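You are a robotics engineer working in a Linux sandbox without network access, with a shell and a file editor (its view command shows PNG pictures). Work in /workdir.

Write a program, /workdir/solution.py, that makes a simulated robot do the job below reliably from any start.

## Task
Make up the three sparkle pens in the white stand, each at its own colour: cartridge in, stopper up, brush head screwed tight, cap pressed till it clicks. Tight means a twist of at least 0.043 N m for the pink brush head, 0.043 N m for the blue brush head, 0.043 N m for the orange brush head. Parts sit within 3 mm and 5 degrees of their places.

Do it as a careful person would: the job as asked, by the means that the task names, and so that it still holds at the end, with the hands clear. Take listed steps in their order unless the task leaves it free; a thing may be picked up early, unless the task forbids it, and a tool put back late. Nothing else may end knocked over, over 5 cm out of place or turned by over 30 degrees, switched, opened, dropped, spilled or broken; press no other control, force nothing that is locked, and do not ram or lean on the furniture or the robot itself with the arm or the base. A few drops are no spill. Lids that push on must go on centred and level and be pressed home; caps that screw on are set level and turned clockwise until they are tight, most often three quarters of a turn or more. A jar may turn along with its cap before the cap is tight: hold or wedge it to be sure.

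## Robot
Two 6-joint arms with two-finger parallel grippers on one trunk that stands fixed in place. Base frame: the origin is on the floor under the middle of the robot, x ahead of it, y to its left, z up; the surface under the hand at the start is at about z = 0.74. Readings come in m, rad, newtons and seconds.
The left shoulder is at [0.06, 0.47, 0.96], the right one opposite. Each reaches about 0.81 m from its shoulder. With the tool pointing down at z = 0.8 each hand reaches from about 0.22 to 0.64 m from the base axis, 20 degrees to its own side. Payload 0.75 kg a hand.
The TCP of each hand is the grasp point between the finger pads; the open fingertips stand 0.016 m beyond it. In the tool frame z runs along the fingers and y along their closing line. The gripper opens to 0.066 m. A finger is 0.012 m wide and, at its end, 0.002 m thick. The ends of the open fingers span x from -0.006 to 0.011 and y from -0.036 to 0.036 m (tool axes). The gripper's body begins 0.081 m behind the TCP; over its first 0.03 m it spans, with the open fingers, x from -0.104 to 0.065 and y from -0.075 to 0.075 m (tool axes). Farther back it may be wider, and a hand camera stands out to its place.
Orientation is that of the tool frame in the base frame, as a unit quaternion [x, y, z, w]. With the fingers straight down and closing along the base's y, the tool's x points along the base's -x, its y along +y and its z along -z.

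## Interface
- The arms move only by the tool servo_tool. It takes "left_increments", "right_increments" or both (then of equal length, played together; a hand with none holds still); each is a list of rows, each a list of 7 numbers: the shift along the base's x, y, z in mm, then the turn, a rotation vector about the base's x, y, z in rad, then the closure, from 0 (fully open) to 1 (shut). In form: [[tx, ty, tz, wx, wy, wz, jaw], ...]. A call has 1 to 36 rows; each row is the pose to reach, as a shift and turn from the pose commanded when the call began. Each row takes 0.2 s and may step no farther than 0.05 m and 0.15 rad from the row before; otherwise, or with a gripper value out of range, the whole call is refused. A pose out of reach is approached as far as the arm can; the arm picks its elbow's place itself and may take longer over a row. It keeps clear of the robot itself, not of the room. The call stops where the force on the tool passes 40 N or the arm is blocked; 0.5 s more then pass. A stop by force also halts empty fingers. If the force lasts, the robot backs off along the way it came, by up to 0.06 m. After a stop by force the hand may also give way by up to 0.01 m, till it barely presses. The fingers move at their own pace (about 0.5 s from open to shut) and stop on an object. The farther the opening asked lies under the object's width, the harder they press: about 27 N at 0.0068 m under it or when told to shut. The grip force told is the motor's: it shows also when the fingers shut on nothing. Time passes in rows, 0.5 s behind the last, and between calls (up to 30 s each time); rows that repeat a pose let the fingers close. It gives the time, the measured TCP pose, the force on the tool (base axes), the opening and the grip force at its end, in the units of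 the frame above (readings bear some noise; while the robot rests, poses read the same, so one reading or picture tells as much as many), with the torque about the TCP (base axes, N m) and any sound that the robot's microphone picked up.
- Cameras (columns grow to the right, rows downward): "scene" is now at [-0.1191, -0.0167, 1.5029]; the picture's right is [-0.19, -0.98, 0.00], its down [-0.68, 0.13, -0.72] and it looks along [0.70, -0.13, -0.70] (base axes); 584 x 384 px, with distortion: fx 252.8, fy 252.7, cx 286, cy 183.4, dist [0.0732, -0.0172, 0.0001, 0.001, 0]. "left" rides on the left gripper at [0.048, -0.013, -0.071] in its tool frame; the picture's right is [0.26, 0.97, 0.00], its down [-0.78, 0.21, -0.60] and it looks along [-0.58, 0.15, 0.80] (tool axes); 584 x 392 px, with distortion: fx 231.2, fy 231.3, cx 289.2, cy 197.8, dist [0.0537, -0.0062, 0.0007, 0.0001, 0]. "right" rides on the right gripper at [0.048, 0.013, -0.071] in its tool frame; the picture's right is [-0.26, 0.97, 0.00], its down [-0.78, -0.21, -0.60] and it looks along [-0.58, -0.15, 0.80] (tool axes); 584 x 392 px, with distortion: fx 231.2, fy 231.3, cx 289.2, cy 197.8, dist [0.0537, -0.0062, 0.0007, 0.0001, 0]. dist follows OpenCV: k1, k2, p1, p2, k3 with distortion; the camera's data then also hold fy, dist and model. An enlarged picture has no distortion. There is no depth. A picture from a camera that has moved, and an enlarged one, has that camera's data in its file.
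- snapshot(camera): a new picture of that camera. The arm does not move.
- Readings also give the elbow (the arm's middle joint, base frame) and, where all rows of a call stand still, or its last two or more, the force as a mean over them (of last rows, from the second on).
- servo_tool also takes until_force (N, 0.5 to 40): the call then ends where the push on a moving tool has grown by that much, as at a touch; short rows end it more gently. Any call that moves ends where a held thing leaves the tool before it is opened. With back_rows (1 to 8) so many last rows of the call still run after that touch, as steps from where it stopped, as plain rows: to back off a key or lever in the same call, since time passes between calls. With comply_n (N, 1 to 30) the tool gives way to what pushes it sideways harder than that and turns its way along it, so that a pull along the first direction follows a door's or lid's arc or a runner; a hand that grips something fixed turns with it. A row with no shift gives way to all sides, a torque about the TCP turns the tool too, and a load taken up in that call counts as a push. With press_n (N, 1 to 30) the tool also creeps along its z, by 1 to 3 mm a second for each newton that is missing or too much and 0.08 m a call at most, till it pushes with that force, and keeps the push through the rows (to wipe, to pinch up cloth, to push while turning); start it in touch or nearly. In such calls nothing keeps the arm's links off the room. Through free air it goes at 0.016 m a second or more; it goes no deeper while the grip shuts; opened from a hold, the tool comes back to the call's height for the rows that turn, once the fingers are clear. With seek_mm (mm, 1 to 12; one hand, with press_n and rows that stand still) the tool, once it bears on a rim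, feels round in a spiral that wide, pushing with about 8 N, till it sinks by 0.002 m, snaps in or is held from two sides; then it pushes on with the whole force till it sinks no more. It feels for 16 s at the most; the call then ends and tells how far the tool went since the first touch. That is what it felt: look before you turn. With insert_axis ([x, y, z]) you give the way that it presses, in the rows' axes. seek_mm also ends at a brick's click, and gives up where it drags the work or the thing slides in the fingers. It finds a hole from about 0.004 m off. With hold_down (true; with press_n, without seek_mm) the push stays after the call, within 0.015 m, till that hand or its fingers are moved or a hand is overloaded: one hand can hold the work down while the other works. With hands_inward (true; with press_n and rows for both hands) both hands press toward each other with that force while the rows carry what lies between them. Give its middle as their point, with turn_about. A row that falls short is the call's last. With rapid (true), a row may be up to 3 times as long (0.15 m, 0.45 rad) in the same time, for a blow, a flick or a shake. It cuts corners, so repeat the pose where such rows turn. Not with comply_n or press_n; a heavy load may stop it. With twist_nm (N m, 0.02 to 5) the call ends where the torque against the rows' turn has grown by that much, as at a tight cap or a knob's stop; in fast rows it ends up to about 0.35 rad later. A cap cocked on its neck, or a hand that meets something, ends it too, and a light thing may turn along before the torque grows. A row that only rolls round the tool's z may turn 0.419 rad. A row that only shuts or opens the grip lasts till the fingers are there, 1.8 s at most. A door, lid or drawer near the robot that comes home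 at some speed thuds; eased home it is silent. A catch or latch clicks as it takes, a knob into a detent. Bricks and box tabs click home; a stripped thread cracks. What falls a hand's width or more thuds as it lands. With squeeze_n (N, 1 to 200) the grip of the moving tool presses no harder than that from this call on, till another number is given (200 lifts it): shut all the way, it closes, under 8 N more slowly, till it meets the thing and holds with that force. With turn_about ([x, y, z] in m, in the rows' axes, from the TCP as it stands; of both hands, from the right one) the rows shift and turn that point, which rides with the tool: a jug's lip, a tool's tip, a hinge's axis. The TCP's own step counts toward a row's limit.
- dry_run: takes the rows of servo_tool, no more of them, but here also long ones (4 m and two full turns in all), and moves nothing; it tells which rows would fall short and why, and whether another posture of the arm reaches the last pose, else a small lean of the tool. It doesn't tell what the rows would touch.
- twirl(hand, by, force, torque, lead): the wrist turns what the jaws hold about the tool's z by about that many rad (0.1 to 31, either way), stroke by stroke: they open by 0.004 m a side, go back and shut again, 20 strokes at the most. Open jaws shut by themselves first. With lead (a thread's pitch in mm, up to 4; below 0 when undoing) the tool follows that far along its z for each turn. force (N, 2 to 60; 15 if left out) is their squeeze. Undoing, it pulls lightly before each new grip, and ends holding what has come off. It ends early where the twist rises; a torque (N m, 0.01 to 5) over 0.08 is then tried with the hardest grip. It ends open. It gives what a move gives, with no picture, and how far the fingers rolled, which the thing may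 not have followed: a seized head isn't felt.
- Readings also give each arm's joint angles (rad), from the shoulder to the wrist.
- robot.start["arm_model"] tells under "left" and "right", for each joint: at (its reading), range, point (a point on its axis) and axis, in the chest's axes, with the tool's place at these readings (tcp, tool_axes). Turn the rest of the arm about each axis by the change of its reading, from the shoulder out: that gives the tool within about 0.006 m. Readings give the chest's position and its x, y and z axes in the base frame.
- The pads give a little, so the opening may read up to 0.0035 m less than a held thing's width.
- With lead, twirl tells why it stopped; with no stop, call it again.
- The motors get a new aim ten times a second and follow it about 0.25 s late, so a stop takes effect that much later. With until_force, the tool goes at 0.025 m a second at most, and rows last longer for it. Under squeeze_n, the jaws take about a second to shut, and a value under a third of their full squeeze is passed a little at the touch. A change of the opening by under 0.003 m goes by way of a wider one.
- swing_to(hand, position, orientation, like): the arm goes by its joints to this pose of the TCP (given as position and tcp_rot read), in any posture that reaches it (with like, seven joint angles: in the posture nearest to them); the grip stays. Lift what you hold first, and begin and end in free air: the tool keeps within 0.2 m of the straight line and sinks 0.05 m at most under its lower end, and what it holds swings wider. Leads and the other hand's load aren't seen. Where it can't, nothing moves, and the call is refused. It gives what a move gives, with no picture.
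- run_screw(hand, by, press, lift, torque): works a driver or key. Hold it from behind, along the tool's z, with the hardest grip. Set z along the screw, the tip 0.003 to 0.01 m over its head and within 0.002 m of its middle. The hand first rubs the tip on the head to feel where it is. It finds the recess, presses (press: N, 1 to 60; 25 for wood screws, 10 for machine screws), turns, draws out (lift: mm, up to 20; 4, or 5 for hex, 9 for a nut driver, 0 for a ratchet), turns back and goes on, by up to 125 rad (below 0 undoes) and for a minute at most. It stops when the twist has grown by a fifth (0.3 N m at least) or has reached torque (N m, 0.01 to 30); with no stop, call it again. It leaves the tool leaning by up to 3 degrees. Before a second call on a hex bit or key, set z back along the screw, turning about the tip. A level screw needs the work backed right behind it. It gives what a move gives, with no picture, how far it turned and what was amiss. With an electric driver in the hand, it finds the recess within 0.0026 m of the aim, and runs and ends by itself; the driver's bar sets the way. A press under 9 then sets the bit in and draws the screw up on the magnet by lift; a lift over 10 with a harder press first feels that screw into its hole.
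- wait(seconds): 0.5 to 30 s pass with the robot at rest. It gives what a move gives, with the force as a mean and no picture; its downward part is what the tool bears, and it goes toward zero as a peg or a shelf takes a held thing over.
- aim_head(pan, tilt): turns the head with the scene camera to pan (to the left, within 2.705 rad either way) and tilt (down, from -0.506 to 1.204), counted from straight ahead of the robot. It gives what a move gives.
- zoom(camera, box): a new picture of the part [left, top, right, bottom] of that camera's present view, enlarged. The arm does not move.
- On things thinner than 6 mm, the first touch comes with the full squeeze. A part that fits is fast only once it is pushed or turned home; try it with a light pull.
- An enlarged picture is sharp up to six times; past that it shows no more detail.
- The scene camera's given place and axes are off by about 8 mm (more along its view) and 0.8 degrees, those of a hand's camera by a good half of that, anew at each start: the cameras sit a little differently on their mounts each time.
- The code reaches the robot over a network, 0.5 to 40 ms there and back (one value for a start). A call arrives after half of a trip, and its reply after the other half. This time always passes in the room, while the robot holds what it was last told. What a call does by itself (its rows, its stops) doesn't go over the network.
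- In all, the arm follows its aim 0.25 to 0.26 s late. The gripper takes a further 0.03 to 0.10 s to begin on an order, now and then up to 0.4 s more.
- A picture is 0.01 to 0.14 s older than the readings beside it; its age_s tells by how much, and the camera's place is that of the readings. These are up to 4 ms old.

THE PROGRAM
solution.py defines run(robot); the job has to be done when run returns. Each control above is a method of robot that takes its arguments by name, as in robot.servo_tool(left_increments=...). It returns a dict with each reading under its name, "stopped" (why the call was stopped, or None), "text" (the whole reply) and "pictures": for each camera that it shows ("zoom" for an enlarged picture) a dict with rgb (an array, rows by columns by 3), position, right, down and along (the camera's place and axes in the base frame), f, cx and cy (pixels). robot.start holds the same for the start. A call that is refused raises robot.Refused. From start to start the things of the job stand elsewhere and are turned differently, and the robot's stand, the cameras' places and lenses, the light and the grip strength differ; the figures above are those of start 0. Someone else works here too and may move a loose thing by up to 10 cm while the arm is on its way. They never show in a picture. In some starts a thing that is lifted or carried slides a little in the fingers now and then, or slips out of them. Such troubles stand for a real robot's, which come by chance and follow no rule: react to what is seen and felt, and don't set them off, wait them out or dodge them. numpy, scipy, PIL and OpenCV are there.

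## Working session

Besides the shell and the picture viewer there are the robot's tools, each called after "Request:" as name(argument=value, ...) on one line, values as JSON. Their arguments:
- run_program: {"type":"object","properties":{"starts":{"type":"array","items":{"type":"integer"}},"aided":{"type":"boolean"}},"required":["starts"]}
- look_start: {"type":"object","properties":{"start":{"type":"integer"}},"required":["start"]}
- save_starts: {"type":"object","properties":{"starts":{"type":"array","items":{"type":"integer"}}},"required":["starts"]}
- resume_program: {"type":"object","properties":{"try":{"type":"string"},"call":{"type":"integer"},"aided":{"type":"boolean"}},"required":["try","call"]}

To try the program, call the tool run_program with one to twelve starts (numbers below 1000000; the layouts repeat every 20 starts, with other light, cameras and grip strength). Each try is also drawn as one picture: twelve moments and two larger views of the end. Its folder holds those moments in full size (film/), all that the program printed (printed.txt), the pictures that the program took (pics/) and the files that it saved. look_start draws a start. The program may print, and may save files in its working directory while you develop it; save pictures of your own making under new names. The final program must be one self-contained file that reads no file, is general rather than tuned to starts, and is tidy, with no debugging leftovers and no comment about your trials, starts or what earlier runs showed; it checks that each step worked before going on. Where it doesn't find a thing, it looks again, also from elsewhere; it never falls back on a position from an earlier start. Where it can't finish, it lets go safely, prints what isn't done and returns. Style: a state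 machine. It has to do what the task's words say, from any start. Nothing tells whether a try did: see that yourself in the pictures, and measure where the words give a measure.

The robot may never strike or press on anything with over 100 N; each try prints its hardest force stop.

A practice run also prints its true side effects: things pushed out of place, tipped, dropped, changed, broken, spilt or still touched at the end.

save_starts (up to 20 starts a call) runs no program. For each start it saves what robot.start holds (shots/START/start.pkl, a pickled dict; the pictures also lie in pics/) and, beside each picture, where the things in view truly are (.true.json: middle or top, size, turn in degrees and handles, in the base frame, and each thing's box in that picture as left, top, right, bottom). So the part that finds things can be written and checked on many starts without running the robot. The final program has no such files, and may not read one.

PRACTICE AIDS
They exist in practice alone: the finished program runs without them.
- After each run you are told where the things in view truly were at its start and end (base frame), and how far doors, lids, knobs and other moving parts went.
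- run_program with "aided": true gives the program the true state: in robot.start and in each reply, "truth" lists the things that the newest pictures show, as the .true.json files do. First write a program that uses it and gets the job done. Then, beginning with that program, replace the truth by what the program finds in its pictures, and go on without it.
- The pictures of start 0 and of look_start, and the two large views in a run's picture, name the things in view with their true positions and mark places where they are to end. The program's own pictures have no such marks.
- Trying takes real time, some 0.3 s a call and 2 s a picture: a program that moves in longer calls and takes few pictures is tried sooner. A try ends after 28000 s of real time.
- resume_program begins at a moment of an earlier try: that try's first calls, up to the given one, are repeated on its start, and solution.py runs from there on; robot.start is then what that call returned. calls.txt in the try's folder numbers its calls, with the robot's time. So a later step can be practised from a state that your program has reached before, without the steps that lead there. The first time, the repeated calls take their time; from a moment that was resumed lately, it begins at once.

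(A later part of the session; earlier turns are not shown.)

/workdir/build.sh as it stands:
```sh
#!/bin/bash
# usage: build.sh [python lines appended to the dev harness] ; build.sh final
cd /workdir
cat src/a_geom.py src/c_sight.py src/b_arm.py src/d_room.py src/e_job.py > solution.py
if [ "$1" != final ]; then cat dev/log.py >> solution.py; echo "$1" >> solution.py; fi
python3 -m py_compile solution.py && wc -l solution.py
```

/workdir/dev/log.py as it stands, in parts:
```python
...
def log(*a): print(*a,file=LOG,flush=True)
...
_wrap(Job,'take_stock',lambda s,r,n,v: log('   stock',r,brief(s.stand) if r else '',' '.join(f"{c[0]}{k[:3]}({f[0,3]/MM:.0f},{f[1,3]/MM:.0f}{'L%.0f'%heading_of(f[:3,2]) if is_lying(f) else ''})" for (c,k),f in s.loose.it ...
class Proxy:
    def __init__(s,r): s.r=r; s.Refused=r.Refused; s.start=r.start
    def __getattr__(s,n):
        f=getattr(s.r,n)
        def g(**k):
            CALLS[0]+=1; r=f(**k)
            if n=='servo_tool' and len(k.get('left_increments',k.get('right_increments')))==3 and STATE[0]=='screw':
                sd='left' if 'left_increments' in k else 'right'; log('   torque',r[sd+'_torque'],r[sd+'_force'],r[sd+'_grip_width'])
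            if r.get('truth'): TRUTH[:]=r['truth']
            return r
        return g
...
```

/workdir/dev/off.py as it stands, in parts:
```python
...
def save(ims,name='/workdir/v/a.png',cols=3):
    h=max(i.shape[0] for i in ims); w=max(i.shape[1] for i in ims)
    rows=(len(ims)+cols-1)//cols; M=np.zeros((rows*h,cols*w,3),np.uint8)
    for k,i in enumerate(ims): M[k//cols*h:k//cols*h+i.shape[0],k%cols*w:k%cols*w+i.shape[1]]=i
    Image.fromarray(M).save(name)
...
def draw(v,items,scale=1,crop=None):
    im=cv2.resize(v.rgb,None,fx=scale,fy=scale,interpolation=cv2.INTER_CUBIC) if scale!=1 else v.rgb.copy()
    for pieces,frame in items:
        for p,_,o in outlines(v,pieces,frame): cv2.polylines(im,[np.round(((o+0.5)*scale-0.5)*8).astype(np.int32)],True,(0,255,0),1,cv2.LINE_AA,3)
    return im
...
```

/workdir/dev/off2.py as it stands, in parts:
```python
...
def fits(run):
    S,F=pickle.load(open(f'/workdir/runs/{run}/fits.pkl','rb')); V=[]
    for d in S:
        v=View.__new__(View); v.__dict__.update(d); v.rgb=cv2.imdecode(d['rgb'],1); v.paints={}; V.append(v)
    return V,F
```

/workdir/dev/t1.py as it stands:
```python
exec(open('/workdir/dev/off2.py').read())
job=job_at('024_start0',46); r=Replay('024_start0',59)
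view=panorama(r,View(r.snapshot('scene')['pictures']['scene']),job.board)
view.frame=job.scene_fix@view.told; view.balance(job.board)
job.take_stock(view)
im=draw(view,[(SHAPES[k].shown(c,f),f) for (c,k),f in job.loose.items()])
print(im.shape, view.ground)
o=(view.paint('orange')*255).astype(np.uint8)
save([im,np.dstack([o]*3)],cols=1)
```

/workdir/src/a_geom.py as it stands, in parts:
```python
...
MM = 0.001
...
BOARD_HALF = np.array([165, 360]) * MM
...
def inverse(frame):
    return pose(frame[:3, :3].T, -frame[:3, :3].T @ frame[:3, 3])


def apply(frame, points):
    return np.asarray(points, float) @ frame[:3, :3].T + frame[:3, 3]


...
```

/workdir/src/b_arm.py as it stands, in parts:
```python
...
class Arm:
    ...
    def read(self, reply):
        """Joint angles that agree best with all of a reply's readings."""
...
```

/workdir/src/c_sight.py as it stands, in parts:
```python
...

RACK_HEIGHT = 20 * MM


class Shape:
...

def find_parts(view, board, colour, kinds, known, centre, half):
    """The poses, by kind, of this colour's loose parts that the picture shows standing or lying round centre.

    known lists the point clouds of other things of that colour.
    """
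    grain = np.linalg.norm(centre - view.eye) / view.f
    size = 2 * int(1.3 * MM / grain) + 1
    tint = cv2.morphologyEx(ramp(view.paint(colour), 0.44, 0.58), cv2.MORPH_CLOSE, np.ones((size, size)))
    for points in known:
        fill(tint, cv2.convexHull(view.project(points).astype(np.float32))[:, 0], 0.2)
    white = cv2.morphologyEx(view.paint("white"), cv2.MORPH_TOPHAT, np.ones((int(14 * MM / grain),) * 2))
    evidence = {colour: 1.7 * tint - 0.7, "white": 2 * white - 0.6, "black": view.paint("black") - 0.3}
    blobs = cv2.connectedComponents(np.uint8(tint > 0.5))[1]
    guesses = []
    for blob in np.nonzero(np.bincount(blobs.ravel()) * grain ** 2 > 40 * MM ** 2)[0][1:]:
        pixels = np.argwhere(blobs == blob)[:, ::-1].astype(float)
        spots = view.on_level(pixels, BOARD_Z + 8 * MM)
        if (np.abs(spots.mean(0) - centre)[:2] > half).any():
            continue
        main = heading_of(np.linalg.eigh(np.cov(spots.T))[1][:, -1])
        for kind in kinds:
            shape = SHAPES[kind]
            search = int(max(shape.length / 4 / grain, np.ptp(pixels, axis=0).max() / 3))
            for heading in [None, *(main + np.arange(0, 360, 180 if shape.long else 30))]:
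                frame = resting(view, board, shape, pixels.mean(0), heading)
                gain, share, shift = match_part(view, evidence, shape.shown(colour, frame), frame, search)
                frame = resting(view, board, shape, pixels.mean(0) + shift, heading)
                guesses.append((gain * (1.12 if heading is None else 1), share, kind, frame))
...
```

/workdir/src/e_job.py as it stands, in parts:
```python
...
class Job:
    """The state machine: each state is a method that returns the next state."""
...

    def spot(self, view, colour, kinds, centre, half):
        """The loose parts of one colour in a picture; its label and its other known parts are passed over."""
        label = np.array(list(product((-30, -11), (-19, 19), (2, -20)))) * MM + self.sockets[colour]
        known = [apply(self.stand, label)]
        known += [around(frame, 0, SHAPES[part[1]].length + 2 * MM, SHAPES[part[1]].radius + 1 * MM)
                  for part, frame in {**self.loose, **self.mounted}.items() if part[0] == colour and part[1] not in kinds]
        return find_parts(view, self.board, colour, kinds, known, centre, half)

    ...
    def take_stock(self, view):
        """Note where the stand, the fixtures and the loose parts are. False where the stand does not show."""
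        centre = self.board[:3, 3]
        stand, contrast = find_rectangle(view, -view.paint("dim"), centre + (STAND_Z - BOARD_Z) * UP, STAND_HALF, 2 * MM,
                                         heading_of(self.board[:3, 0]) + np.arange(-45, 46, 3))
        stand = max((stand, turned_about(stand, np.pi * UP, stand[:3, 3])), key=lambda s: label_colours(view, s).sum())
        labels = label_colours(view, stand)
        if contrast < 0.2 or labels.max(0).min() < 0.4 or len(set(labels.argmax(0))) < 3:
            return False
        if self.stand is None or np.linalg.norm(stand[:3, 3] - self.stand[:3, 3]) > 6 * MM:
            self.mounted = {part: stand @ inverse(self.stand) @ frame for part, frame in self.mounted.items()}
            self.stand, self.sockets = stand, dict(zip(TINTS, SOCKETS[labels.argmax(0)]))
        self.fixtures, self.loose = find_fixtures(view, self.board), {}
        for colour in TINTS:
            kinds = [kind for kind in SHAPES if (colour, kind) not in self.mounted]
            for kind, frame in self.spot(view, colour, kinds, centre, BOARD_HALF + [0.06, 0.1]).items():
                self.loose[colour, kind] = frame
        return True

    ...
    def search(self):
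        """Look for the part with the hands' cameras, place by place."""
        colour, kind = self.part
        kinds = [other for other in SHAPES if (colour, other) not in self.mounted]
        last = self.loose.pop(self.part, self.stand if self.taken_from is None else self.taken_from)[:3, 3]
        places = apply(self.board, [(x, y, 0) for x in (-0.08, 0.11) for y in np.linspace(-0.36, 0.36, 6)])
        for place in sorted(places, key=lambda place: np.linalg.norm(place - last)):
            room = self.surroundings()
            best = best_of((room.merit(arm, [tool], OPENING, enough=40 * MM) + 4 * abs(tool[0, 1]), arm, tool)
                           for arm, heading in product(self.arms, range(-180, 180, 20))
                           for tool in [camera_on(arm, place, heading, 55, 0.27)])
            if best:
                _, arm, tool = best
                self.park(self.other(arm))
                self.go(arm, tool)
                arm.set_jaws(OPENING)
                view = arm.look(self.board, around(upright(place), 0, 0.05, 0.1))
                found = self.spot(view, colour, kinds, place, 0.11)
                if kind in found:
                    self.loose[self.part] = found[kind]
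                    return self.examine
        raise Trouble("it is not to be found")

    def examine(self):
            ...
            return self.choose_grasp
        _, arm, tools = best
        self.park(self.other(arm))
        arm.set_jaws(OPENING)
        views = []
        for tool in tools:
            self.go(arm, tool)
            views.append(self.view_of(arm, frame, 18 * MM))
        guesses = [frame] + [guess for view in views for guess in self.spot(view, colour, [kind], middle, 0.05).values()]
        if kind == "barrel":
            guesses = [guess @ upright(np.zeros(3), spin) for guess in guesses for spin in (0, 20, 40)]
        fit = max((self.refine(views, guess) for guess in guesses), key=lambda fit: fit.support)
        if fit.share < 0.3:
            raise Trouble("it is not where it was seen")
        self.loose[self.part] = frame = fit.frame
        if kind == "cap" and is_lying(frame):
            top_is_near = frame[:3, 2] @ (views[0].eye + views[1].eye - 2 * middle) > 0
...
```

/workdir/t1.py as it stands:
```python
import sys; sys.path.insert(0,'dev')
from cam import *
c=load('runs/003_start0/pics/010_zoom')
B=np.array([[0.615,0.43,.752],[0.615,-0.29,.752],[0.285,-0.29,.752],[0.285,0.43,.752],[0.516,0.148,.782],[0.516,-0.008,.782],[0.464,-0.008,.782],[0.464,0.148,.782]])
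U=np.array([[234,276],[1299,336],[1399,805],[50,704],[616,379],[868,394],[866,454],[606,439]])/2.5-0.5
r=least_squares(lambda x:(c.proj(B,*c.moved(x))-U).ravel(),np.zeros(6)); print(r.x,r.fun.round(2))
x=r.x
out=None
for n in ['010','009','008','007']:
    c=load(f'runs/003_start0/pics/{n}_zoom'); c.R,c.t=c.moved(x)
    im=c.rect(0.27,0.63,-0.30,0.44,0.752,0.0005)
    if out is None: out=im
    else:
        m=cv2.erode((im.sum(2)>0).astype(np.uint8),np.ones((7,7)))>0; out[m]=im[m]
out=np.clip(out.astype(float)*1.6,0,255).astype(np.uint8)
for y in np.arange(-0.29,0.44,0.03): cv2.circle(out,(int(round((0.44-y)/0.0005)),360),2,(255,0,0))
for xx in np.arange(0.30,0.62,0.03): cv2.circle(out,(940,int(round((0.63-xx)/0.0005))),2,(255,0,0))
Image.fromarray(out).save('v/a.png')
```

View /workdir/v/a.png

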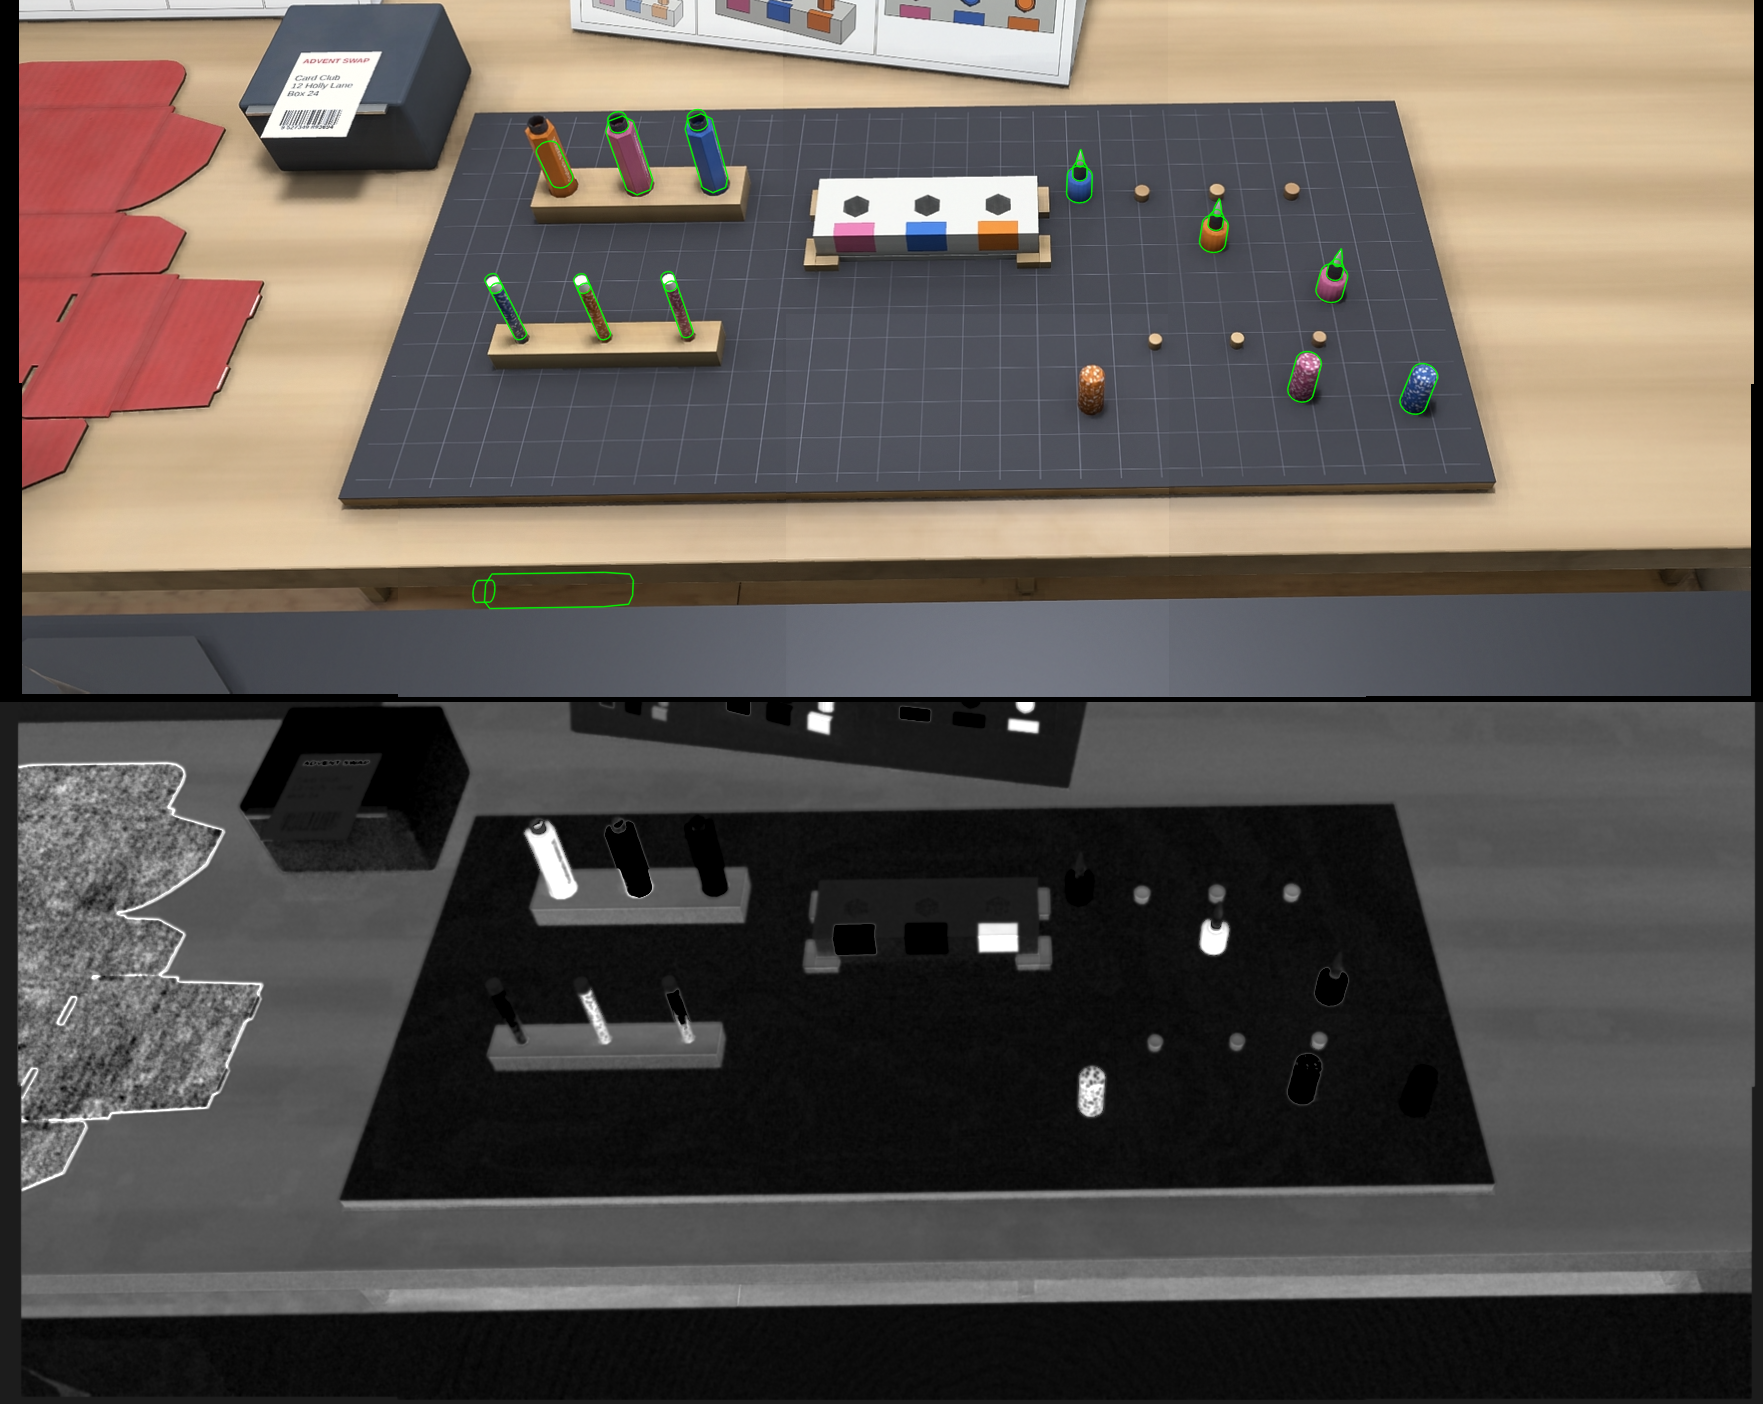

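```bash
cd /workdir && python3 - <<'EOF'
import re
s=open('src/c_sight.py').read()
s=s.replace('''def find_parts(view, board, colour, kinds, known, centre, half):
    """The poses, by kind, of this colour's loose parts that the picture shows standing or lying round centre.
''','''def find_parts(view, board, colour, kinds, known, centre, reach):
    """The poses, by kind, of this colour's loose parts that the picture shows standing or lying near centre.
''')
s=s.replace('''        if (np.abs(spots.mean(0) - centre)[:2] > half).any():
            continue
''','''        place = apply(inverse(board), spots.mean(0))[:2]
        astray = (place < WORK_AREA[0]).any() or (place > WORK_AREA[1]).any()
        if astray or np.linalg.norm(spots.mean(0) - centre) > reach or np.ptp(pixels, axis=0).max() * grain > 0.2:
            continue
''')
s=s.replace('''RACK_HEIGHT = 20 * MM
''','''RACK_HEIGHT = 20 * MM
WORK_AREA = -BOARD_HALF - [0.04, 0.11], BOARD_HALF + [0.06, 0.05]      # the board and the free table round it
''')
open('src/c_sight.py','w').write(s)
s=open('src/e_job.py').read()
s=s.replace("def spot(self, view, colour, kinds, centre, half):","def spot(self, view, colour, kinds, centre, reach):").replace("known, centre, half)","known, centre, reach)")
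s=s.replace("centre, BOARD_HALF + [0.06, 0.1]).items()","centre, np.inf).items()").replace("kinds, place, 0.11)","kinds, place, 0.14)").replace("[kind], middle, 0.05)","[kind], middle, 0.06)")
open('src/e_job.py','w').write(s)
s=open('dev/log.py').read()
s=s.replace("class Proxy:",'''_stock=Job.take_stock
def take_stock(self,view):
    r=_stock(self,view); d={k:x for k,x in view.__dict__.items() if k!='paints'}; d['rgb']=cv2.imencode('.jpg',view.rgb,[cv2.IMWRITE_JPEG_QUALITY,95])[1]; SHOTS.append(d); log('   pano shot',len(SHOTS)-1); return r
Job.take_stock=take_stock
class Proxy:''')
open('dev/log.py','w').write(s)
EOF
python3 dev/t1.py && ./build.sh ''
```

```text
(702, 1763, 3) [75. 77. 86.]
1642 solution.py
```

Request:
run_program(starts=[0,1])

```text
start 0: the program ran to its end; ended at 2155 s after 1663 calls; force stops 0; side effects: none; picture: runs/025_start0/film.png
truly, at the start (base frame, m): pink pen barrel middle [0.52, 0.28, 0.797], turned -90.0 degrees; pink ink cartridge middle [0.39, 0.225, 0.793], turned -90.0 degrees; blue pen barrel middle [0.52, 0.225, 0.797], turned -76.0 degrees; blue ink cartridge middle [0.39, 0.335, 0.793], turned -90.0 degrees; orange pen barrel middle [0.52, 0.335, 0.797], turned -110.0 degrees; orange ink cartridge middle [0.39, 0.28, 0.793], turned -90.0 degrees; pink brush head middle [0.431, -0.209, 0.776], turned -116.0 degrees; pink brush cap middle [0.352, -0.178, 0.77], turned -11.0 degrees; blue brush head middle [0.524, -0.039, 0.776], turned 66.0 degrees; blue brush cap middle [0.342, -0.25, 0.77], turned -121.0 degrees; orange brush head middle [0.476, -0.133, 0.776], turned 12.0 degrees; orange brush cap middle [0.345, -0.04, 0.77], turned 142.0 degrees; pen stand middle [0.49, 0.07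, 0.767], turned -90.0 degrees; black project board middle [0.45, 0.07, 0.756], turned -90.0 degrees
truly, at the end (base frame, m): pink pen barrel middle [0.49, 0.12, 0.803], turned -90.0 degrees; blue pen barrel middle [0.49, 0.071, 0.803], turned -150.0 degrees; blue ink cartridge middle [0.357, 0.039, 0.793], turned -81.0 degrees; orange pen barrel middle [0.489, 0.02, 0.803], turned -90.0 degrees; pink brush head middle [0.49, 0.12, 0.864], turned -24.0 degrees; pink brush cap middle [0.49, 0.12, 0.878], turned 139.0 degrees; blue brush head middle [0.524, -0.039, 0.776], turned 66.0 degrees; blue brush cap middle [0.342, -0.25, 0.77], turned -121.0 degrees; orange brush head middle [0.489, 0.02, 0.864], turned -31.0 degrees; orange brush cap middle [0.489, 0.02, 0.878], turned 98.0 degrees; red mailer right front ear middle [0.325, 0.645, 0.741], turned to -0.0 degrees (shut 90.0, open 0.0); red mailer right inner wall middle [0.41, 0.572, 0.741], turned to 0.0 degrees (shut 90.0, open 0.0); red mailer right wall top middle [0.41, 0.604, 0.741], turned to 0.0 degrees (shut 90.0, open 0.0); red mailer right outer wall middle [0.41, 0.637, 0.741], turned to -0.0 degrees (shut 90.0, open 0.0); address label middle [0.576, 0.51, 0.815], turned -90.0 degrees; red mailer right back ear middle [0.495, 0.645, 0.741], turned to 0.0 degrees (shut 90.0, open 0.0)
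truly, parts that move: red mailer right front ear turns from 90 (shut) to 0 (open) degrees: -0 at the start, -0 to -0 on the way, -0 at the end; red mailer right inner wall turns from 90 (shut) to 0 (open) degrees: 0 at the start, 0 to 0 on the way, 0 at the end; red mailer right wall top turns from 90 (shut) to 0 (open) degrees: 0 at the start, 0 to 0 on the way, 0 at the end; red mailer right outer wall turns from 90 (shut) to 0 (open) degrees: -0 at the start, -0 to -0 on the way, -0 at the end; red mailer right back ear turns from 90 (shut) to 0 (open) degrees: 0 at the start, 0 to 0 on the way, 0 at the end
orange barrel: in place
blue barrel: in place
pink barrel: in place
orange cartridge: in place
blue cartridge: it is not to be made out in the fingers
blue cartridge: it is not to be made out in the fingers
blue cartridge: it is not to be made out in the fingers
blue cartridge: it is not to be made out in the fingers
blue cartridge: it is not to be made out in the fingers
blue cartridge: it is not to be made out in the fingers
pink cartridge: in place
pink head: in place
orange head: it is not to be made out in the fingers
orange head: it is not to be made out in the fingers
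orange head: in place
pink cap: in place
orange cap: in place
Not done: blue cartridge, blue head, blue cap

start 1: the program ran to its end; ended at 1888 s after 1432 calls; force stops 0; side effects: none; picture: runs/025_start1/film.png
truly, at the start (base frame, m): pink pen barrel middle [0.47, 0.33, 0.797], turned -90.0 degrees; pink ink cartridge middle [0.34, 0.275, 0.793], turned -90.0 degrees; blue pen barrel middle [0.47, 0.275, 0.797], turned -76.0 degrees; blue ink cartridge middle [0.34, 0.385, 0.793], turned -90.0 degrees; orange pen barrel middle [0.47, 0.385, 0.797], turned -110.0 degrees; orange ink cartridge middle [0.34, 0.33, 0.793], turned -90.0 degrees; pink brush head middle [0.563, -0.177, 0.776], turned -168.0 degrees; pink brush cap middle [0.373, -0.111, 0.77], turned -152.0 degrees; blue brush head middle [0.517, -0.059, 0.776], turned -88.0 degrees; blue brush cap middle [0.365, -0.187, 0.77], turned -94.0 degrees; orange brush head middle [0.564, -0.119, 0.776], turned -32.0 degrees; orange brush cap middle [0.314, -0.071, 0.77], turned -104.0 degrees; pen stand middle [0.44, 0.12, 0.767], turned -90.0 degrees; black project board middle [0.4, 0.12, 0.756], turned -90.0 degrees; sparkle pen leaflet middle [0.706, 0.202, 0.873], turned -82.0 degrees
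truly, at the end (base frame, m): pink pen barrel middle [0.44, 0.17, 0.803], turned -151.0 degrees; blue pen barrel middle [0.44, 0.12, 0.803], turned -150.0 degrees; blue ink cartridge middle [0.337, 0.063, 0.793], turned 117.0 degrees; orange pen barrel middle [0.44, 0.07, 0.803], turned -90.0 degrees; pink brush head middle [0.44, 0.17, 0.864], turned -10.0 degrees; pink brush cap middle [0.44, 0.17, 0.878], turned -123.0 degrees; blue brush head middle [0.517, -0.059, 0.776], turned -88.0 degrees; blue brush cap middle [0.365, -0.187, 0.77], turned -94.0 degrees; orange brush head middle [0.44, 0.07, 0.864], turned 149.0 degrees; orange brush cap middle [0.44, 0.07, 0.878], turned -87.0 degrees; address label middle [0.526, 0.56, 0.815], turned -90.0 degrees; red mailer right inner wall middle [0.36, 0.622, 0.741], turned to 0.0 degrees (shut 90.0, open 0.0); red mailer right wall top middle [0.36, 0.654, 0.741], turned to 0.0 degrees (shut 90.0, open 0.0); red mailer right front ear middle [0.275, 0.695, 0.741], turned to -0.0 degrees (shut 90.0, open 0.0); red mailer right outer wall middle [0.36, 0.687, 0.741], turned to -0.0 degrees (shut 90.0, open 0.0); red mailer right back ear middle [0.445, 0.695, 0.741], turned to 0.0 degrees (shut 90.0, open 0.0)
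truly, parts that move: red mailer right inner wall turns from 90 (shut) to 0 (open) degrees: 0 at the start, 0 to 0 on the way, 0 at the end; red mailer right wall top turns from 90 (shut) to 0 (open) degrees: 0 at the start, 0 to 0 on the way, 0 at the end; red mailer right front ear turns from 90 (shut) to 0 (open) degrees: -0 at the start, -0 to -0 on the way, -0 at the end; red mailer right outer wall turns from 90 (shut) to 0 (open) degrees: -0 at the start, -0 to -0 on the way, -0 at the end; red mailer right back ear turns from 90 (shut) to 0 (open) degrees: 0 at the start, 0 to 0 on the way, 0 at the end
orange barrel: in place
blue barrel: in place
pink barrel: in place
orange cartridge: in place
blue cartridge: it is not to be made out in the fingers
blue cartridge: it is not to be made out in the fingers
blue cartridge: it is not to be made out in the fingers
blue cartridge: it is not to be made out in the fingers
blue cartridge: it is not to be made out in the fingers
blue cartridge: it is not to be made out in the fingers
blue cartridge: the part is not in the fingers
pink cartridge: in place
pink head: in place
orange head: in place
pink cap: in place
orange cap: in place
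Not done: blue cartridge, blue head, blue cap
```

```bash
cd /workdir && grep -n "cartridge\|head\|cap" runs/025_start0/log.txt | grep -c . ; awk '/survey \(.pink., .barrel/{f=1} f' runs/025_start0/log.txt | grep -v "stock\|pano" | head -90
```

```text
120
[420 t=433 r=441] survey ('pink', 'barrel')
[431 t=445 r=454] choose_grasp ('orange', 'cartridge')
   plan 28.2 left h165 t30 -> h-44 t30 aside=False
[431 t=445 r=455] approach ('orange', 'cartridge')
   fit#31 refine [374.6 287.1 752. ] ax[ 0.4 -0. ] h0.0 d[-1.6 -0.3 -0. ] share 0.64 len 70
[438 t=463 r=467] pick ('orange', 'cartridge')
   settle True n0 miss[ 0.4 -1.   1. ] rot[-0.  -0.   0.1]
   lower True n4 miss[-0.1 -0.2  0.8] F[-1.1, 0.0, 0.9]
   settle True n1 miss[-0.4  0.5  0.7] rot[-0.  -0.   0.4]
   shut 6.9 13.1N
[449 t=476 r=479] align ('orange', 'cartridge')
   watch 2 h44 t29 0.33
   settle True n2 miss[-0.1 -1.1  0.4] rot[-0.3  0.1 -0. ]
   fit#32 measure_place [480.3  29.6 758.2] ax[-0.2 -0.4] h61.7 d[-0.2  0.1 -0. ] share 0.62 len 70
   fit#33 measure_hold [479.1  29.6 875.5] ax[-0.2  0.4] h151.0 d[-0.8 -0.9  2.6] share 0.43 len 113
[458 t=496 r=497] insert ('orange', 'cartridge')
   settle True n5 miss[-0.7  0.3 -0.3] rot[ 0.3 -0.2 -0.1]
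   lower False n5 miss[-0.4  0.5 -1.5] F[-2.2, 3.5, 0.2]
   settle False n12 miss[-0.1 -0.2  0.4] rot[-0.1 -0.3 -0.3]
   lower True n8 miss[-0.5 -0.1  0.5] F[-0.4, -0.9, 2.0]
   lower False n17 miss[-0.4  0.1 -1.4] F[1.9, -0.6, 4.6]
[507 t=539 r=543] inspect ('orange', 'cartridge')
   watch 2 h44 t29 0.34
   fit#34 inspect [479.5  29.  772.2] ax[ 0. -0.] h151.9 d[-0.4  0.  -0.3] share 0.51 len 31
[511 t=539 r=547] survey ('orange', 'cartridge')
[522 t=551 r=559] choose_grasp ('blue', 'cartridge')
   plan 28.3 left h-75 t25 -> h-44 t25 aside=False
[522 t=551 r=560] approach ('blue', 'cartridge')
   fit#35 refine [375.  341.4 752. ] ax[0.1 0. ] h-0.0 d[-1.4 -1.8 -0. ] share 0.36 len 37
[528 t=564 r=569] pick ('blue', 'cartridge')
   settle True n1 miss[0.6 0.1 1. ] rot[-0.2 -0.6  0.1]
   lower True n5 miss[-0.4 -0.2  1.1] F[1.0, -0.2, 2.3]
   settle False n6 miss[-0.4  0.7 -0.2] rot[ 0.1 -0.1  0.2]
   shut 6.9 22.0N
[546 t=582 r=583] align ('blue', 'cartridge')
   watch 2 h60 t29 0.34
   settle True n2 miss[ 0.2 -1.1  1.8] rot[-0.   0.2  0.1]
   fit#36 measure_place [478.7  79.6 758.1] ax[ 0.1 -0.2] h-57.8 d[-0.9  0.3 -0. ] share 0.78 len 102
   fit#37 measure_hold [477.   82.9 872.4] ax[-0.2 -1.2] h30.9 d[-2.2  2.4  0.9] share 0.31 len 83
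   fit#38 measure_hold [477.   82.9 872.5] ax[-0.2 -1.1] h30.9 d[-2.2  2.4  1. ] share 0.31 len 83
   EXC Trouble('it is not to be made out in the fingers')
[554 t=596 r=597] recover ('blue', 'cartridge')
   settle True n2 miss[-0.9 -1.4  0.1] rot[-0.4 -0.4  0.1]
   lower True n4 miss[ 2.1 -0.9  0. ] F[-4.4, 4.1, 0.9]
[566 t=616 r=608] survey ('blue', 'cartridge')
[577 t=626 r=620] choose_grasp ('blue', 'cartridge')
   plan 29.2 left h-60 t20 -> h-44 t20 aside=False
[577 t=626 r=621] approach ('blue', 'cartridge')
   fit#39 refine [375.6  47.9 752. ] ax[0.1 0.1] h-0.0 d[-0.5 -0.4 -0. ] share 0.70 len 71
[583 t=638 r=627] pick ('blue', 'cartridge')
   settle True n1 miss[-0.4  0.   0.7] rot[-0.4 -0.1  0.3]
   lower True n4 miss[1.  0.1 0.5] F[0.3, 0.4, 1.5]
   settle True n2 miss[-0.1 -0.2 -0.4] rot[0.  0.2 0.1]
   shut 6.8 23.7N
[596 t=652 r=636] align ('blue', 'cartridge')
   watch 2 h60 t29 0.34
   settle True n3 miss[0.7 0.1 0.8] rot[-0.1  0.   0.2]
   fit#40 measure_place [478.6  79.5 758.1] ax[ 0.2 -0.3] h-57.8 d[-0.1 -0.2  0. ] share 0.69 len 110
   fit#41 measure_hold [476.6  82.7 870.7] ax[-0.3 -0.7] h15.8 d[-1.8  3.9 -1.5] share 0.28 len 73
   fit#42 measure_hold [476.5  82.9 870.5] ax[ 0.5 -1.4] h15.8 d[-1.9  4.1 -1.7] share 0.22 len 60
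   EXC Trouble('it is not to be made out in the fingers')
[605 t=664 r=646] recover ('blue', 'cartridge')
   settle True n3 miss[-0.6 -0.1  0.2] rot[0.6 0.1 0.1]
   lower False n8 miss[-1.3  1.7 -2.1] F[3.3, -3.4, 4.8]
[622 t=686 r=660] survey ('blue', 'cartridge')
[633 t=696 r=671] search ('blue', 'cartridge')
[638 t=707 r=678] examine ('blue', 'cartridge')
   fit#43 refine [348.6  46.7 752. ] ax[ 0.  -0.1] h0.0 d[-0.6  1.1  0. ] share 0.51 len 126
   fit#44 refine [348.7  46.7 752. ] ax[-0.  -0.1] h-0.0 d[-1.9 -1.5  0. ] share 0.52 len 127
   fit#45 refine [348.7  46.7 752. ] ax[-0.  -0.1] h-0.0 d[-0.5 -1.8  0. ] share 0.52 len 127
[646 t=724 r=688] choose_grasp ('blue', 'cartridge')
   plan 29.2 left h-60 t20 -> h-44 t20 aside=False
[646 t=724 r=689] approach ('blue', 'cartridge')
   fit#46 refine [349.3  46.  752. ] ax[0.1 0. ] h-0.0 d[ 0.7 -0.8 -0. ] share 0.68 len 67
[652 t=742 r=698] pick ('blue', 'cartridge')
   settle True n2 miss[-0.3  0.9 -0.6] rot[ 0.   0.4 -0.4]
   lower True n4 miss[ 0.7 -1.   1. ] F[-0.4, 1.0, 1.9]
   settle False n6 miss[ 1.6 -1.6  1.9] rot[-0.8 -0.3 -0. ]
   shut 6.5 22.7N
[670 t=760 r=709] align ('blue', 'cartridge')
   watch 2 h60 t29 0.33
   settle True n2 miss[-0.1 -0.6  1.5] rot[-0.3 -0.1 -0.2]
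   fit#47 measure_place [478.7  79.4 758.1] ax[ 0.2 -0.2] h-57.8 d[ 0.  -0.1  0. ] share 0.67 len 108
   fit#48 measure_hold [479.6  80.5 872.3] ax[-0.3 -0.6] h16.2 d[0.7 1.1 0.7] share 0.32 len 81
   fit#49 measure_hold [479.5  80.7 872.2] ax[ 0.4 -1.2] h16.2 d[0.5 1.2 0.6] share 0.25 len 64
   EXC Trouble('it is not to be made out in the fingers')
[678 t=770 r=721] recover ('blue', 'cartridge')
   settle True n2 miss[ 0.9 -1.6  3. ] rot[ 0.  -0.3 -0.1]
   lower True n4 miss[-0.1 -0.2  0.1] F[-0.3, 1.2, 3.8]
[690 t=790 r=733] survey ('blue', 'cartridge')
```

```bash
cd /workdir && awk '/choose_grasp \(.pink., .head/{f=1} f' runs/025_start0/log.txt | grep -v "stock\|pano" | cut -c1-150 | awk '/choose_grasp \(.orange., .head/{n++} n<2' | head -120
```

```text
[947 t=1120 r=1051] choose_grasp ('pink', 'head')
   plan 20.6 right h150 t45 -> h61 t45 aside=False
[947 t=1120 r=1052] approach ('pink', 'head')
   fit#71 refine [ 425.1 -201.2  752. ] ax[0.  0.1] h-0.0 d[-0.4 -0.5  0. ] share 0.75 len 78
[954 t=1137 r=1065] pick ('pink', 'head')
   settle True n0 miss[-1.  -0.5  1.8] rot[ 0.3 -0.2 -0.1]
   lower True n3 miss[1.6 0.9 0.6] F[-6.9, -2.3, 1.8]
   settle True n2 miss[ 0.5 -0.4  0.2] rot[-0.3  0.1 -0.4]
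   shut 17.5 15.9N
[965 t=1149 r=1074] align ('pink', 'head')
   watch 2 h-61 t30 0.28
   settle True n2 miss[-0.1 -0.3  1. ] rot[ 0.2 -0.2 -0.2]
   fit#72 measure_place [478.  128.9 758.3] ax[0.  0.1] h2.2 d[ 0.2 -0.8  0. ] share 0.84 len 133
   fit#73 measure_hold [478.3 129.7 874.1] ax[0.6 0.7] h-88.8 d[-0.2  0.4  2.1] share 0.36 len 72
[975 t=1168 r=1096] insert ('pink', 'head')
   settle True n4 miss[-0.3  0.5 -0.3] rot[-0.3  0.1  0.5]
   lower True n2 miss[1.  2.  1.1] F[1.6, 2.5, -1.3]
   settle False n12 miss[-0.7 -1.6 -7.2] rot[ 0.  -0.1 -0.4]
   lower False n8 miss[-0.5 -0.4 -4.5] F[7.2, 8.4, 1.4]
[1003 t=1193 r=1124] inspect ('pink', 'head')
   watch 2 h-61 t30 0.27
   fit#74 inspect [478. 129. 845.] ax[-0.1 -0.1] h-89.2 d[-0.  -0.1  0. ] share 0.56 len 115
[1007 t=1193 r=1128] screw ('pink', 'head')
   strokes left h0 t25 h-90 t25
   settle True n2 miss[ 0.3 -0.   0.2] rot[ 0.   0.1 -0.2]
   torque [0.08, 0.09, 0.02] [-0.1, 0.5, 1.8] 0.0345
   torque [0.04, 0.03, 0.0] [0.9, -0.9, 1.9] 0.0345
   torque [0.08, 0.06, 0.01] [0.4, 0.2, 1.9] 0.0345
   torque [0.03, 0.06, -0.01] [0.8, 0.4, 2.4] 0.0345
   lower True n5 miss[-0.1 -0.2  0.6] F[1.2, -1.1, 2.6]
   settle True n4 miss[-0.3  0.5 -0. ] rot[-0.3 -0.6  0.1]
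   shut 17.5 15.4N
   torque [0.05, -0.15, 0.08] [-5.5, 2.8, 0.4] 0.0174
   settle True n4 miss[0.2 0.5 0. ] rot[-0.8 -0.4  0.1]
   shut 17.1 16.1N
   torque [0.03, -0.24, 0.06] [-4.1, 3.8, 1.6] 0.0171
   settle False n5 miss[ 0.4 -0.8  1.3] rot[-0.9 -0.7 -0.3]
   shut 17.3 15.6N
   torque [0.06, -0.31, 0.09] [-4.3, 3.7, -0.2] 0.0173
   settle False n5 miss[-0.4  1.8 -0.4] rot[-0.4 -0.2  0.2]
   shut 17.3 16.1N
   torque [0.0, -0.33, 0.1] [-3.1, 2.0, 0.3] 0.0173
   settle False n5 miss[-1.5  0.4  0.5] rot[-0.   0.  -0.8]
   shut 17.4 15.5N
   torque [0.02, -0.28, 0.08] [-4.5, 2.4, -0.2] 0.0174
   settle False n5 miss[-0.8 -0.3 -0.5] rot[-0.6 -0.2 -0.1]
   shut 17.4 16.1N
   torque [-0.05, -0.31, 0.07] [-4.5, 2.0, 1.2] 0.0174
   settle False n5 miss[ 1.  -2.7  3. ] rot[-0.9 -0.8 -0.1]
   shut 17.3 15.6N
   torque [-0.02, -0.33, 0.08] [-4.0, 2.0, -0.4] 0.0173
   settle False n5 miss[-0.4 -1.5  0.6] rot[-0.8 -0.7  0. ]
   shut 17.4 16.2N
   torque [0.03, -0.32, 0.1] [-3.7, 2.9, -0.3] 0.0175
   settle True n4 miss[-0.2 -0.1  0.3] rot[-0.8 -0.8  0.2]
   shut 17.4 15.1N
   torque [0.02, -0.29, 0.07] [-4.0, 2.6, 1.2] 0.0174
   settle True n4 miss[-0.3  0.7 -0.7] rot[-0.5 -0.2  0.1]
   shut 17.4 15.3N
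   torque [0.06, -0.18, 0.09] [-4.3, 3.3, 2.4] 0.0174
   settle True n4 miss[ 0.5 -0.6  0.8] rot[-0.9 -1.   0.2]
   shut 17.5 15.2N
   torque [-0.01, -0.1, 0.08] [-5.5, 1.1, 0.3] 0.0141
   settle True n4 miss[-0.4  0.2 -0.1] rot[-0.3 -0.4 -0. ]
   shut 17.4 16.1N
   torque [0.09, -0.15, 0.17] [-4.1, 3.2, 0.1] 0.0177
   settle False n5 miss[-0.6 -0.7  0.9] rot[-0.5 -0.  -0.5]
   shut 17.4 15.4N
   torque [0.04, 0.05, 0.08] [0.3, -1.9, 0.7] 0.0146
   settle True n3 miss[ 0.2 -0.6  1.2] rot[-0.7 -0.4 -0.4]
   shut 17.5 14.9N
   torque [0.1, -0.26, 0.17] [-4.4, 2.8, -0.8] 0.0179
   settle True n4 miss[ 0.5  0.3 -0.7] rot[-0.5 -0.2 -0.1]
   shut 17.5 15.9N
   torque [0.1, -0.15, 0.14] [-4.5, 4.0, 0.2] 0.0178
[1161 t=1465 r=1393] inspect ('pink', 'head')
   watch 2 h30 t41 0.23
   fit#75 inspect [478.7 129.9 839.4] ax[-0.3 -0.3] h-89.2 d[ 0.7  0.8 -0.6] share 0.49 len 98
[1168 t=1474 r=1401] survey ('pink', 'head')
[1179 t=1488 r=1414] choose_grasp ('orange', 'head')
   plan 28.3 right h0 t30 -> h46 t30 aside=False
[1179 t=1488 r=1415] approach ('orange', 'head')
   fit#76 refine [ 468.9 -124.1  752. ] ax[0.1 0.1] h-0.0 d[-0.6 -0.1  0. ] share 0.69 len 70
[1185 t=1500 r=1422] pick ('orange', 'head')
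   settle True n1 miss[-0.6  0.5  1.1] rot[ 0.3 -0.1  0.3]
   lower True n4 miss[ 0.9 -0.4  0.9] F[-0.1, 0.0, 2.0]
   settle False n6 miss[ 0.7 -1.4  1.2] rot[ 0.3 -0.4 -0.7]
   shut 17.3 15.9N
[1202 t=1518 r=1435] align ('orange', 'head')
   watch 2 h-75 t29 0.27
   settle True n4 miss[ 0.8 -0.3 -0.7] rot[ 0.2 -0.4  0.1]
   fit#77 measure_place [480.7  30.2 758.2] ax[-0.5 -0.4] h61.7 d[ 0.4  0.6 -0. ] share 0.63 len 121
   fit#78 measure_hold [480.3  30.8 877.7] ax[ 0.2 -0.3] h45.9 d[0.9 1.5 4.2] share 0.32 len 66
   fit#79 measure_hold [480.3  30.8 877.8] ax[ 0.2 -0.4] h45.9 d[0.9 1.6 4.2] share 0.32 len 67
   EXC Trouble('it is not to be made out in the fingers')
[1213 t=1534 r=1455] recover ('orange', 'head')
   settle True n2 miss[-1.6 -0.2 -1.1] rot[ 0.5 -0.4  0.1]
   lower True n5 miss[0.9 0.3 0.4] F[-6.9, -4.8, 2.1]
[1226 t=1555 r=1474] survey ('orange', 'head')
```

```bash
cd /workdir && cat > dev/showfit.py <<'EOF'
exec(open('/workdir/dev/off2.py').read())
run=sys.argv[1]; V,F=fits(run); ims=[]
for k in map(int,sys.argv[2:]):
    f=F[k]
    for n in f['views']:
        im=draw(V[n],[(f['pieces'],f['fit'][0])]); cv2.putText(im,f"{k} {f['who']} {f['fit'][1]:.2f}",(5,20),0,0.6,(255,255,0),2); ims.append(im)
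save(ims,cols=2 if len(ims)<=4 else 3 if len(ims)%3==0 and len(ims)<7 else 4)
EOF
python3 dev/showfit.py 025_start0 37 41 73 78; grep -n "measure_hold\|inspect \[" runs/025_start1/log.txt | cut -c1-120; grep -c . runs/025_start1/log.txt
```

```text
28:   fit#5 measure_hold [448.7  80.8 801. ] ax[-2.1  2.6] h56.8 d[-0.5 -0.5 -3.2] share 0.57 len 165
37:   fit#6 inspect [448.9  81.9 758.2] ax[-0.2  0. ] h61.4 d[ 0.5 -0.2  0.2] share 0.84 len 193
58:   fit#12 measure_hold [447.8 131.9 806.4] ax[-0.6  0.3] h-57.1 d[-1.1  0.1  1.3] share 0.68 len 172
68:   fit#14 measure_hold [449.4 131.1 806. ] ax[-1.   1.2] h-57.8 d[ 0.6 -0.9  0.1] share 0.69 len 173
78:   fit#16 measure_hold [450.1 131.  807. ] ax[-1.   1.1] h-59.5 d[ 0.6 -0.8  0.1] share 0.70 len 169
87:   fit#17 inspect [447.1 132.3 758.1] ax[0.1 0.2] h-58.8 d[-0.   0.2  0.1] share 0.86 len 195
108:   fit#23 measure_hold [446.9 183.6 806.8] ax[-0.3  0.3] h0.7 d[-0.9  1.5  1.3] share 0.66 len 165
117:   fit#24 inspect [446.2 182.5 758.1] ax[0.2 0.1] h1.7 d[-0.   0.   0.1] share 0.87 len 198
134:   fit#27 measure_hold [448.4  80.1 873.2] ax[-0.4  0.4] h-163.5 d[-0.8 -1.2  2.4] share 0.41 len 110
143:   fit#28 inspect [447.7  82.3 772.2] ax[0.  0.1] h-164.9 d[-0.4 -0.3 -0.3] share 0.55 len 33
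160:   fit#31 measure_hold [448.3 132.8 871.3] ax[ 0.3 -0.3] h-163.9 d[ 0.6 -0.8  1.4] share 0.29 len 78
161:   fit#32 measure_hold [448.5 132.7 871.5] ax[ 1.2 -0.7] h-163.9 d[ 0.8 -0.9  1.6] share 0.23 len 62
182:   fit#35 measure_hold [446.2 133.9 874.5] ax[ 0.7 -0.9] h1.2 d[-1.4  1.5  1.4] share 0.32 len 82
183:   fit#36 measure_hold [446.1 133.9 874.6] ax[ 0.8 -1. ] h1.2 d[-1.5  1.6  1.5] share 0.31 len 80
209:   fit#42 measure_hold [446.9 134.2 874.2] ax[ 0.2 -1.8] h1.4 d[-1.6  1.6  0.9] share 0.31 len 79
210:   fit#43 measure_hold [446.8 134.2 875.5] ax[ 0.3 -1.9] h1.4 d[-1.7  1.6  2.3] share 0.32 len 80
231:   fit#46 measure_hold [446.1 134.4 871.4] ax[ 0.  -1.4] h1.4 d[-1.4  1.3  0.2] share 0.26 len 69
232:   fit#47 measure_hold [445.6 134.2 872.9] ax[ 0.8 -1.8] h1.4 d[-1.9  1.   1.6] share 0.28 len 72
253:   fit#50 measure_hold [445.2 134.7 874.3] ax[ 1.4 -2.1] h1.4 d[-2.4  1.9  2.1] share 0.30 len 75
254:   fit#51 measure_hold [445.4 134.5 874.4] ax[ 1.2 -2. ] h1.4 d[-2.2  1.6  2.2] share 0.28 len 71
280:   fit#57 measure_hold [446.  132.9 870.3] ax[ 0.6 -0.9] h1.2 d[-2.   1.9 -0.5] share 0.28 len 74
281:   fit#58 measure_hold [446.1 132.7 870.1] ax[ 0.1 -0.5] h1.2 d[-1.9  1.7 -0.6] share 0.28 len 74
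302:   fit#61 measure_hold [446.8 181.5 875.5] ax[ 1.  -0.6] h-44.0 d[-0.7 -0.6  3.8] share 0.46 len 114
311:   fit#62 inspect [446.3 182.3 772. ] ax[0.  0.1] h-44.9 d[-0.5 -0.4 -0.5] share 0.57 len 35
328:   fit#65 measure_hold [447.  183.9 870.5] ax[ 0.2 -0.4] h-28.8 d[ 0.4  1.7 -0.7] share 0.38 len 74
336:   fit#66 inspect [446.5 182.4 844.9] ax[ 0.  -0.1] h-28.7 d[ 0.5 -1.1 -0.1] share 0.58 len 120
380:   fit#67 inspect [446.2 182.3 839.7] ax[0.1 0.3] h-28.7 d[ 0.2 -1.3 -0.3] share 0.51 len 101
419:   fit#76 measure_hold [448.4  83.7 870.3] ax[ 0.2 -0.3] h16.0 d[ 1.3  1.4 -1.1] share 0.51 len 101
427:   fit#77 inspect [448.3  82.5 845.2] ax[-0.3 -0.9] h16.1 d[ 0.1 -0.1  0.2] share 0.59 len 122
475:   fit#78 inspect [448.2  82.3 839.8] ax[ 0.  -0.1] h16.1 d[-0.  -0.4 -0.2] share 0.53 len 103
492:   fit#81 measure_hold [445.2 182.3 914.8] ax[ 1.  -0.4] h31.0 d[-1.  -0.8  1.9] share 0.54 len 107
503:   fit#82 inspect [447.1 181.9 860. ] ax[0.2 0.1] h30.5 d[-0.1 -0.6  0. ] share 0.65 len 126
520:   fit#85 measure_hold [450.2  79.5 921.3] ax[-1.3  1.8] h16.3 d[ 0.8 -2.5  5.8] share 0.52 len 92
524:   fit#87 measure_hold [448.8  83.5 914.3] ax[-0.  0.] h15.9 d[ 0.1 -0.4  0.1] share 0.51 len 101
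535:   fit#88 inspect [447.9  82.5 859.8] ax[ 0.1 -0.3] h16.0 d[-0.2  0.1 -0.2] share 0.62 len 118
537
```

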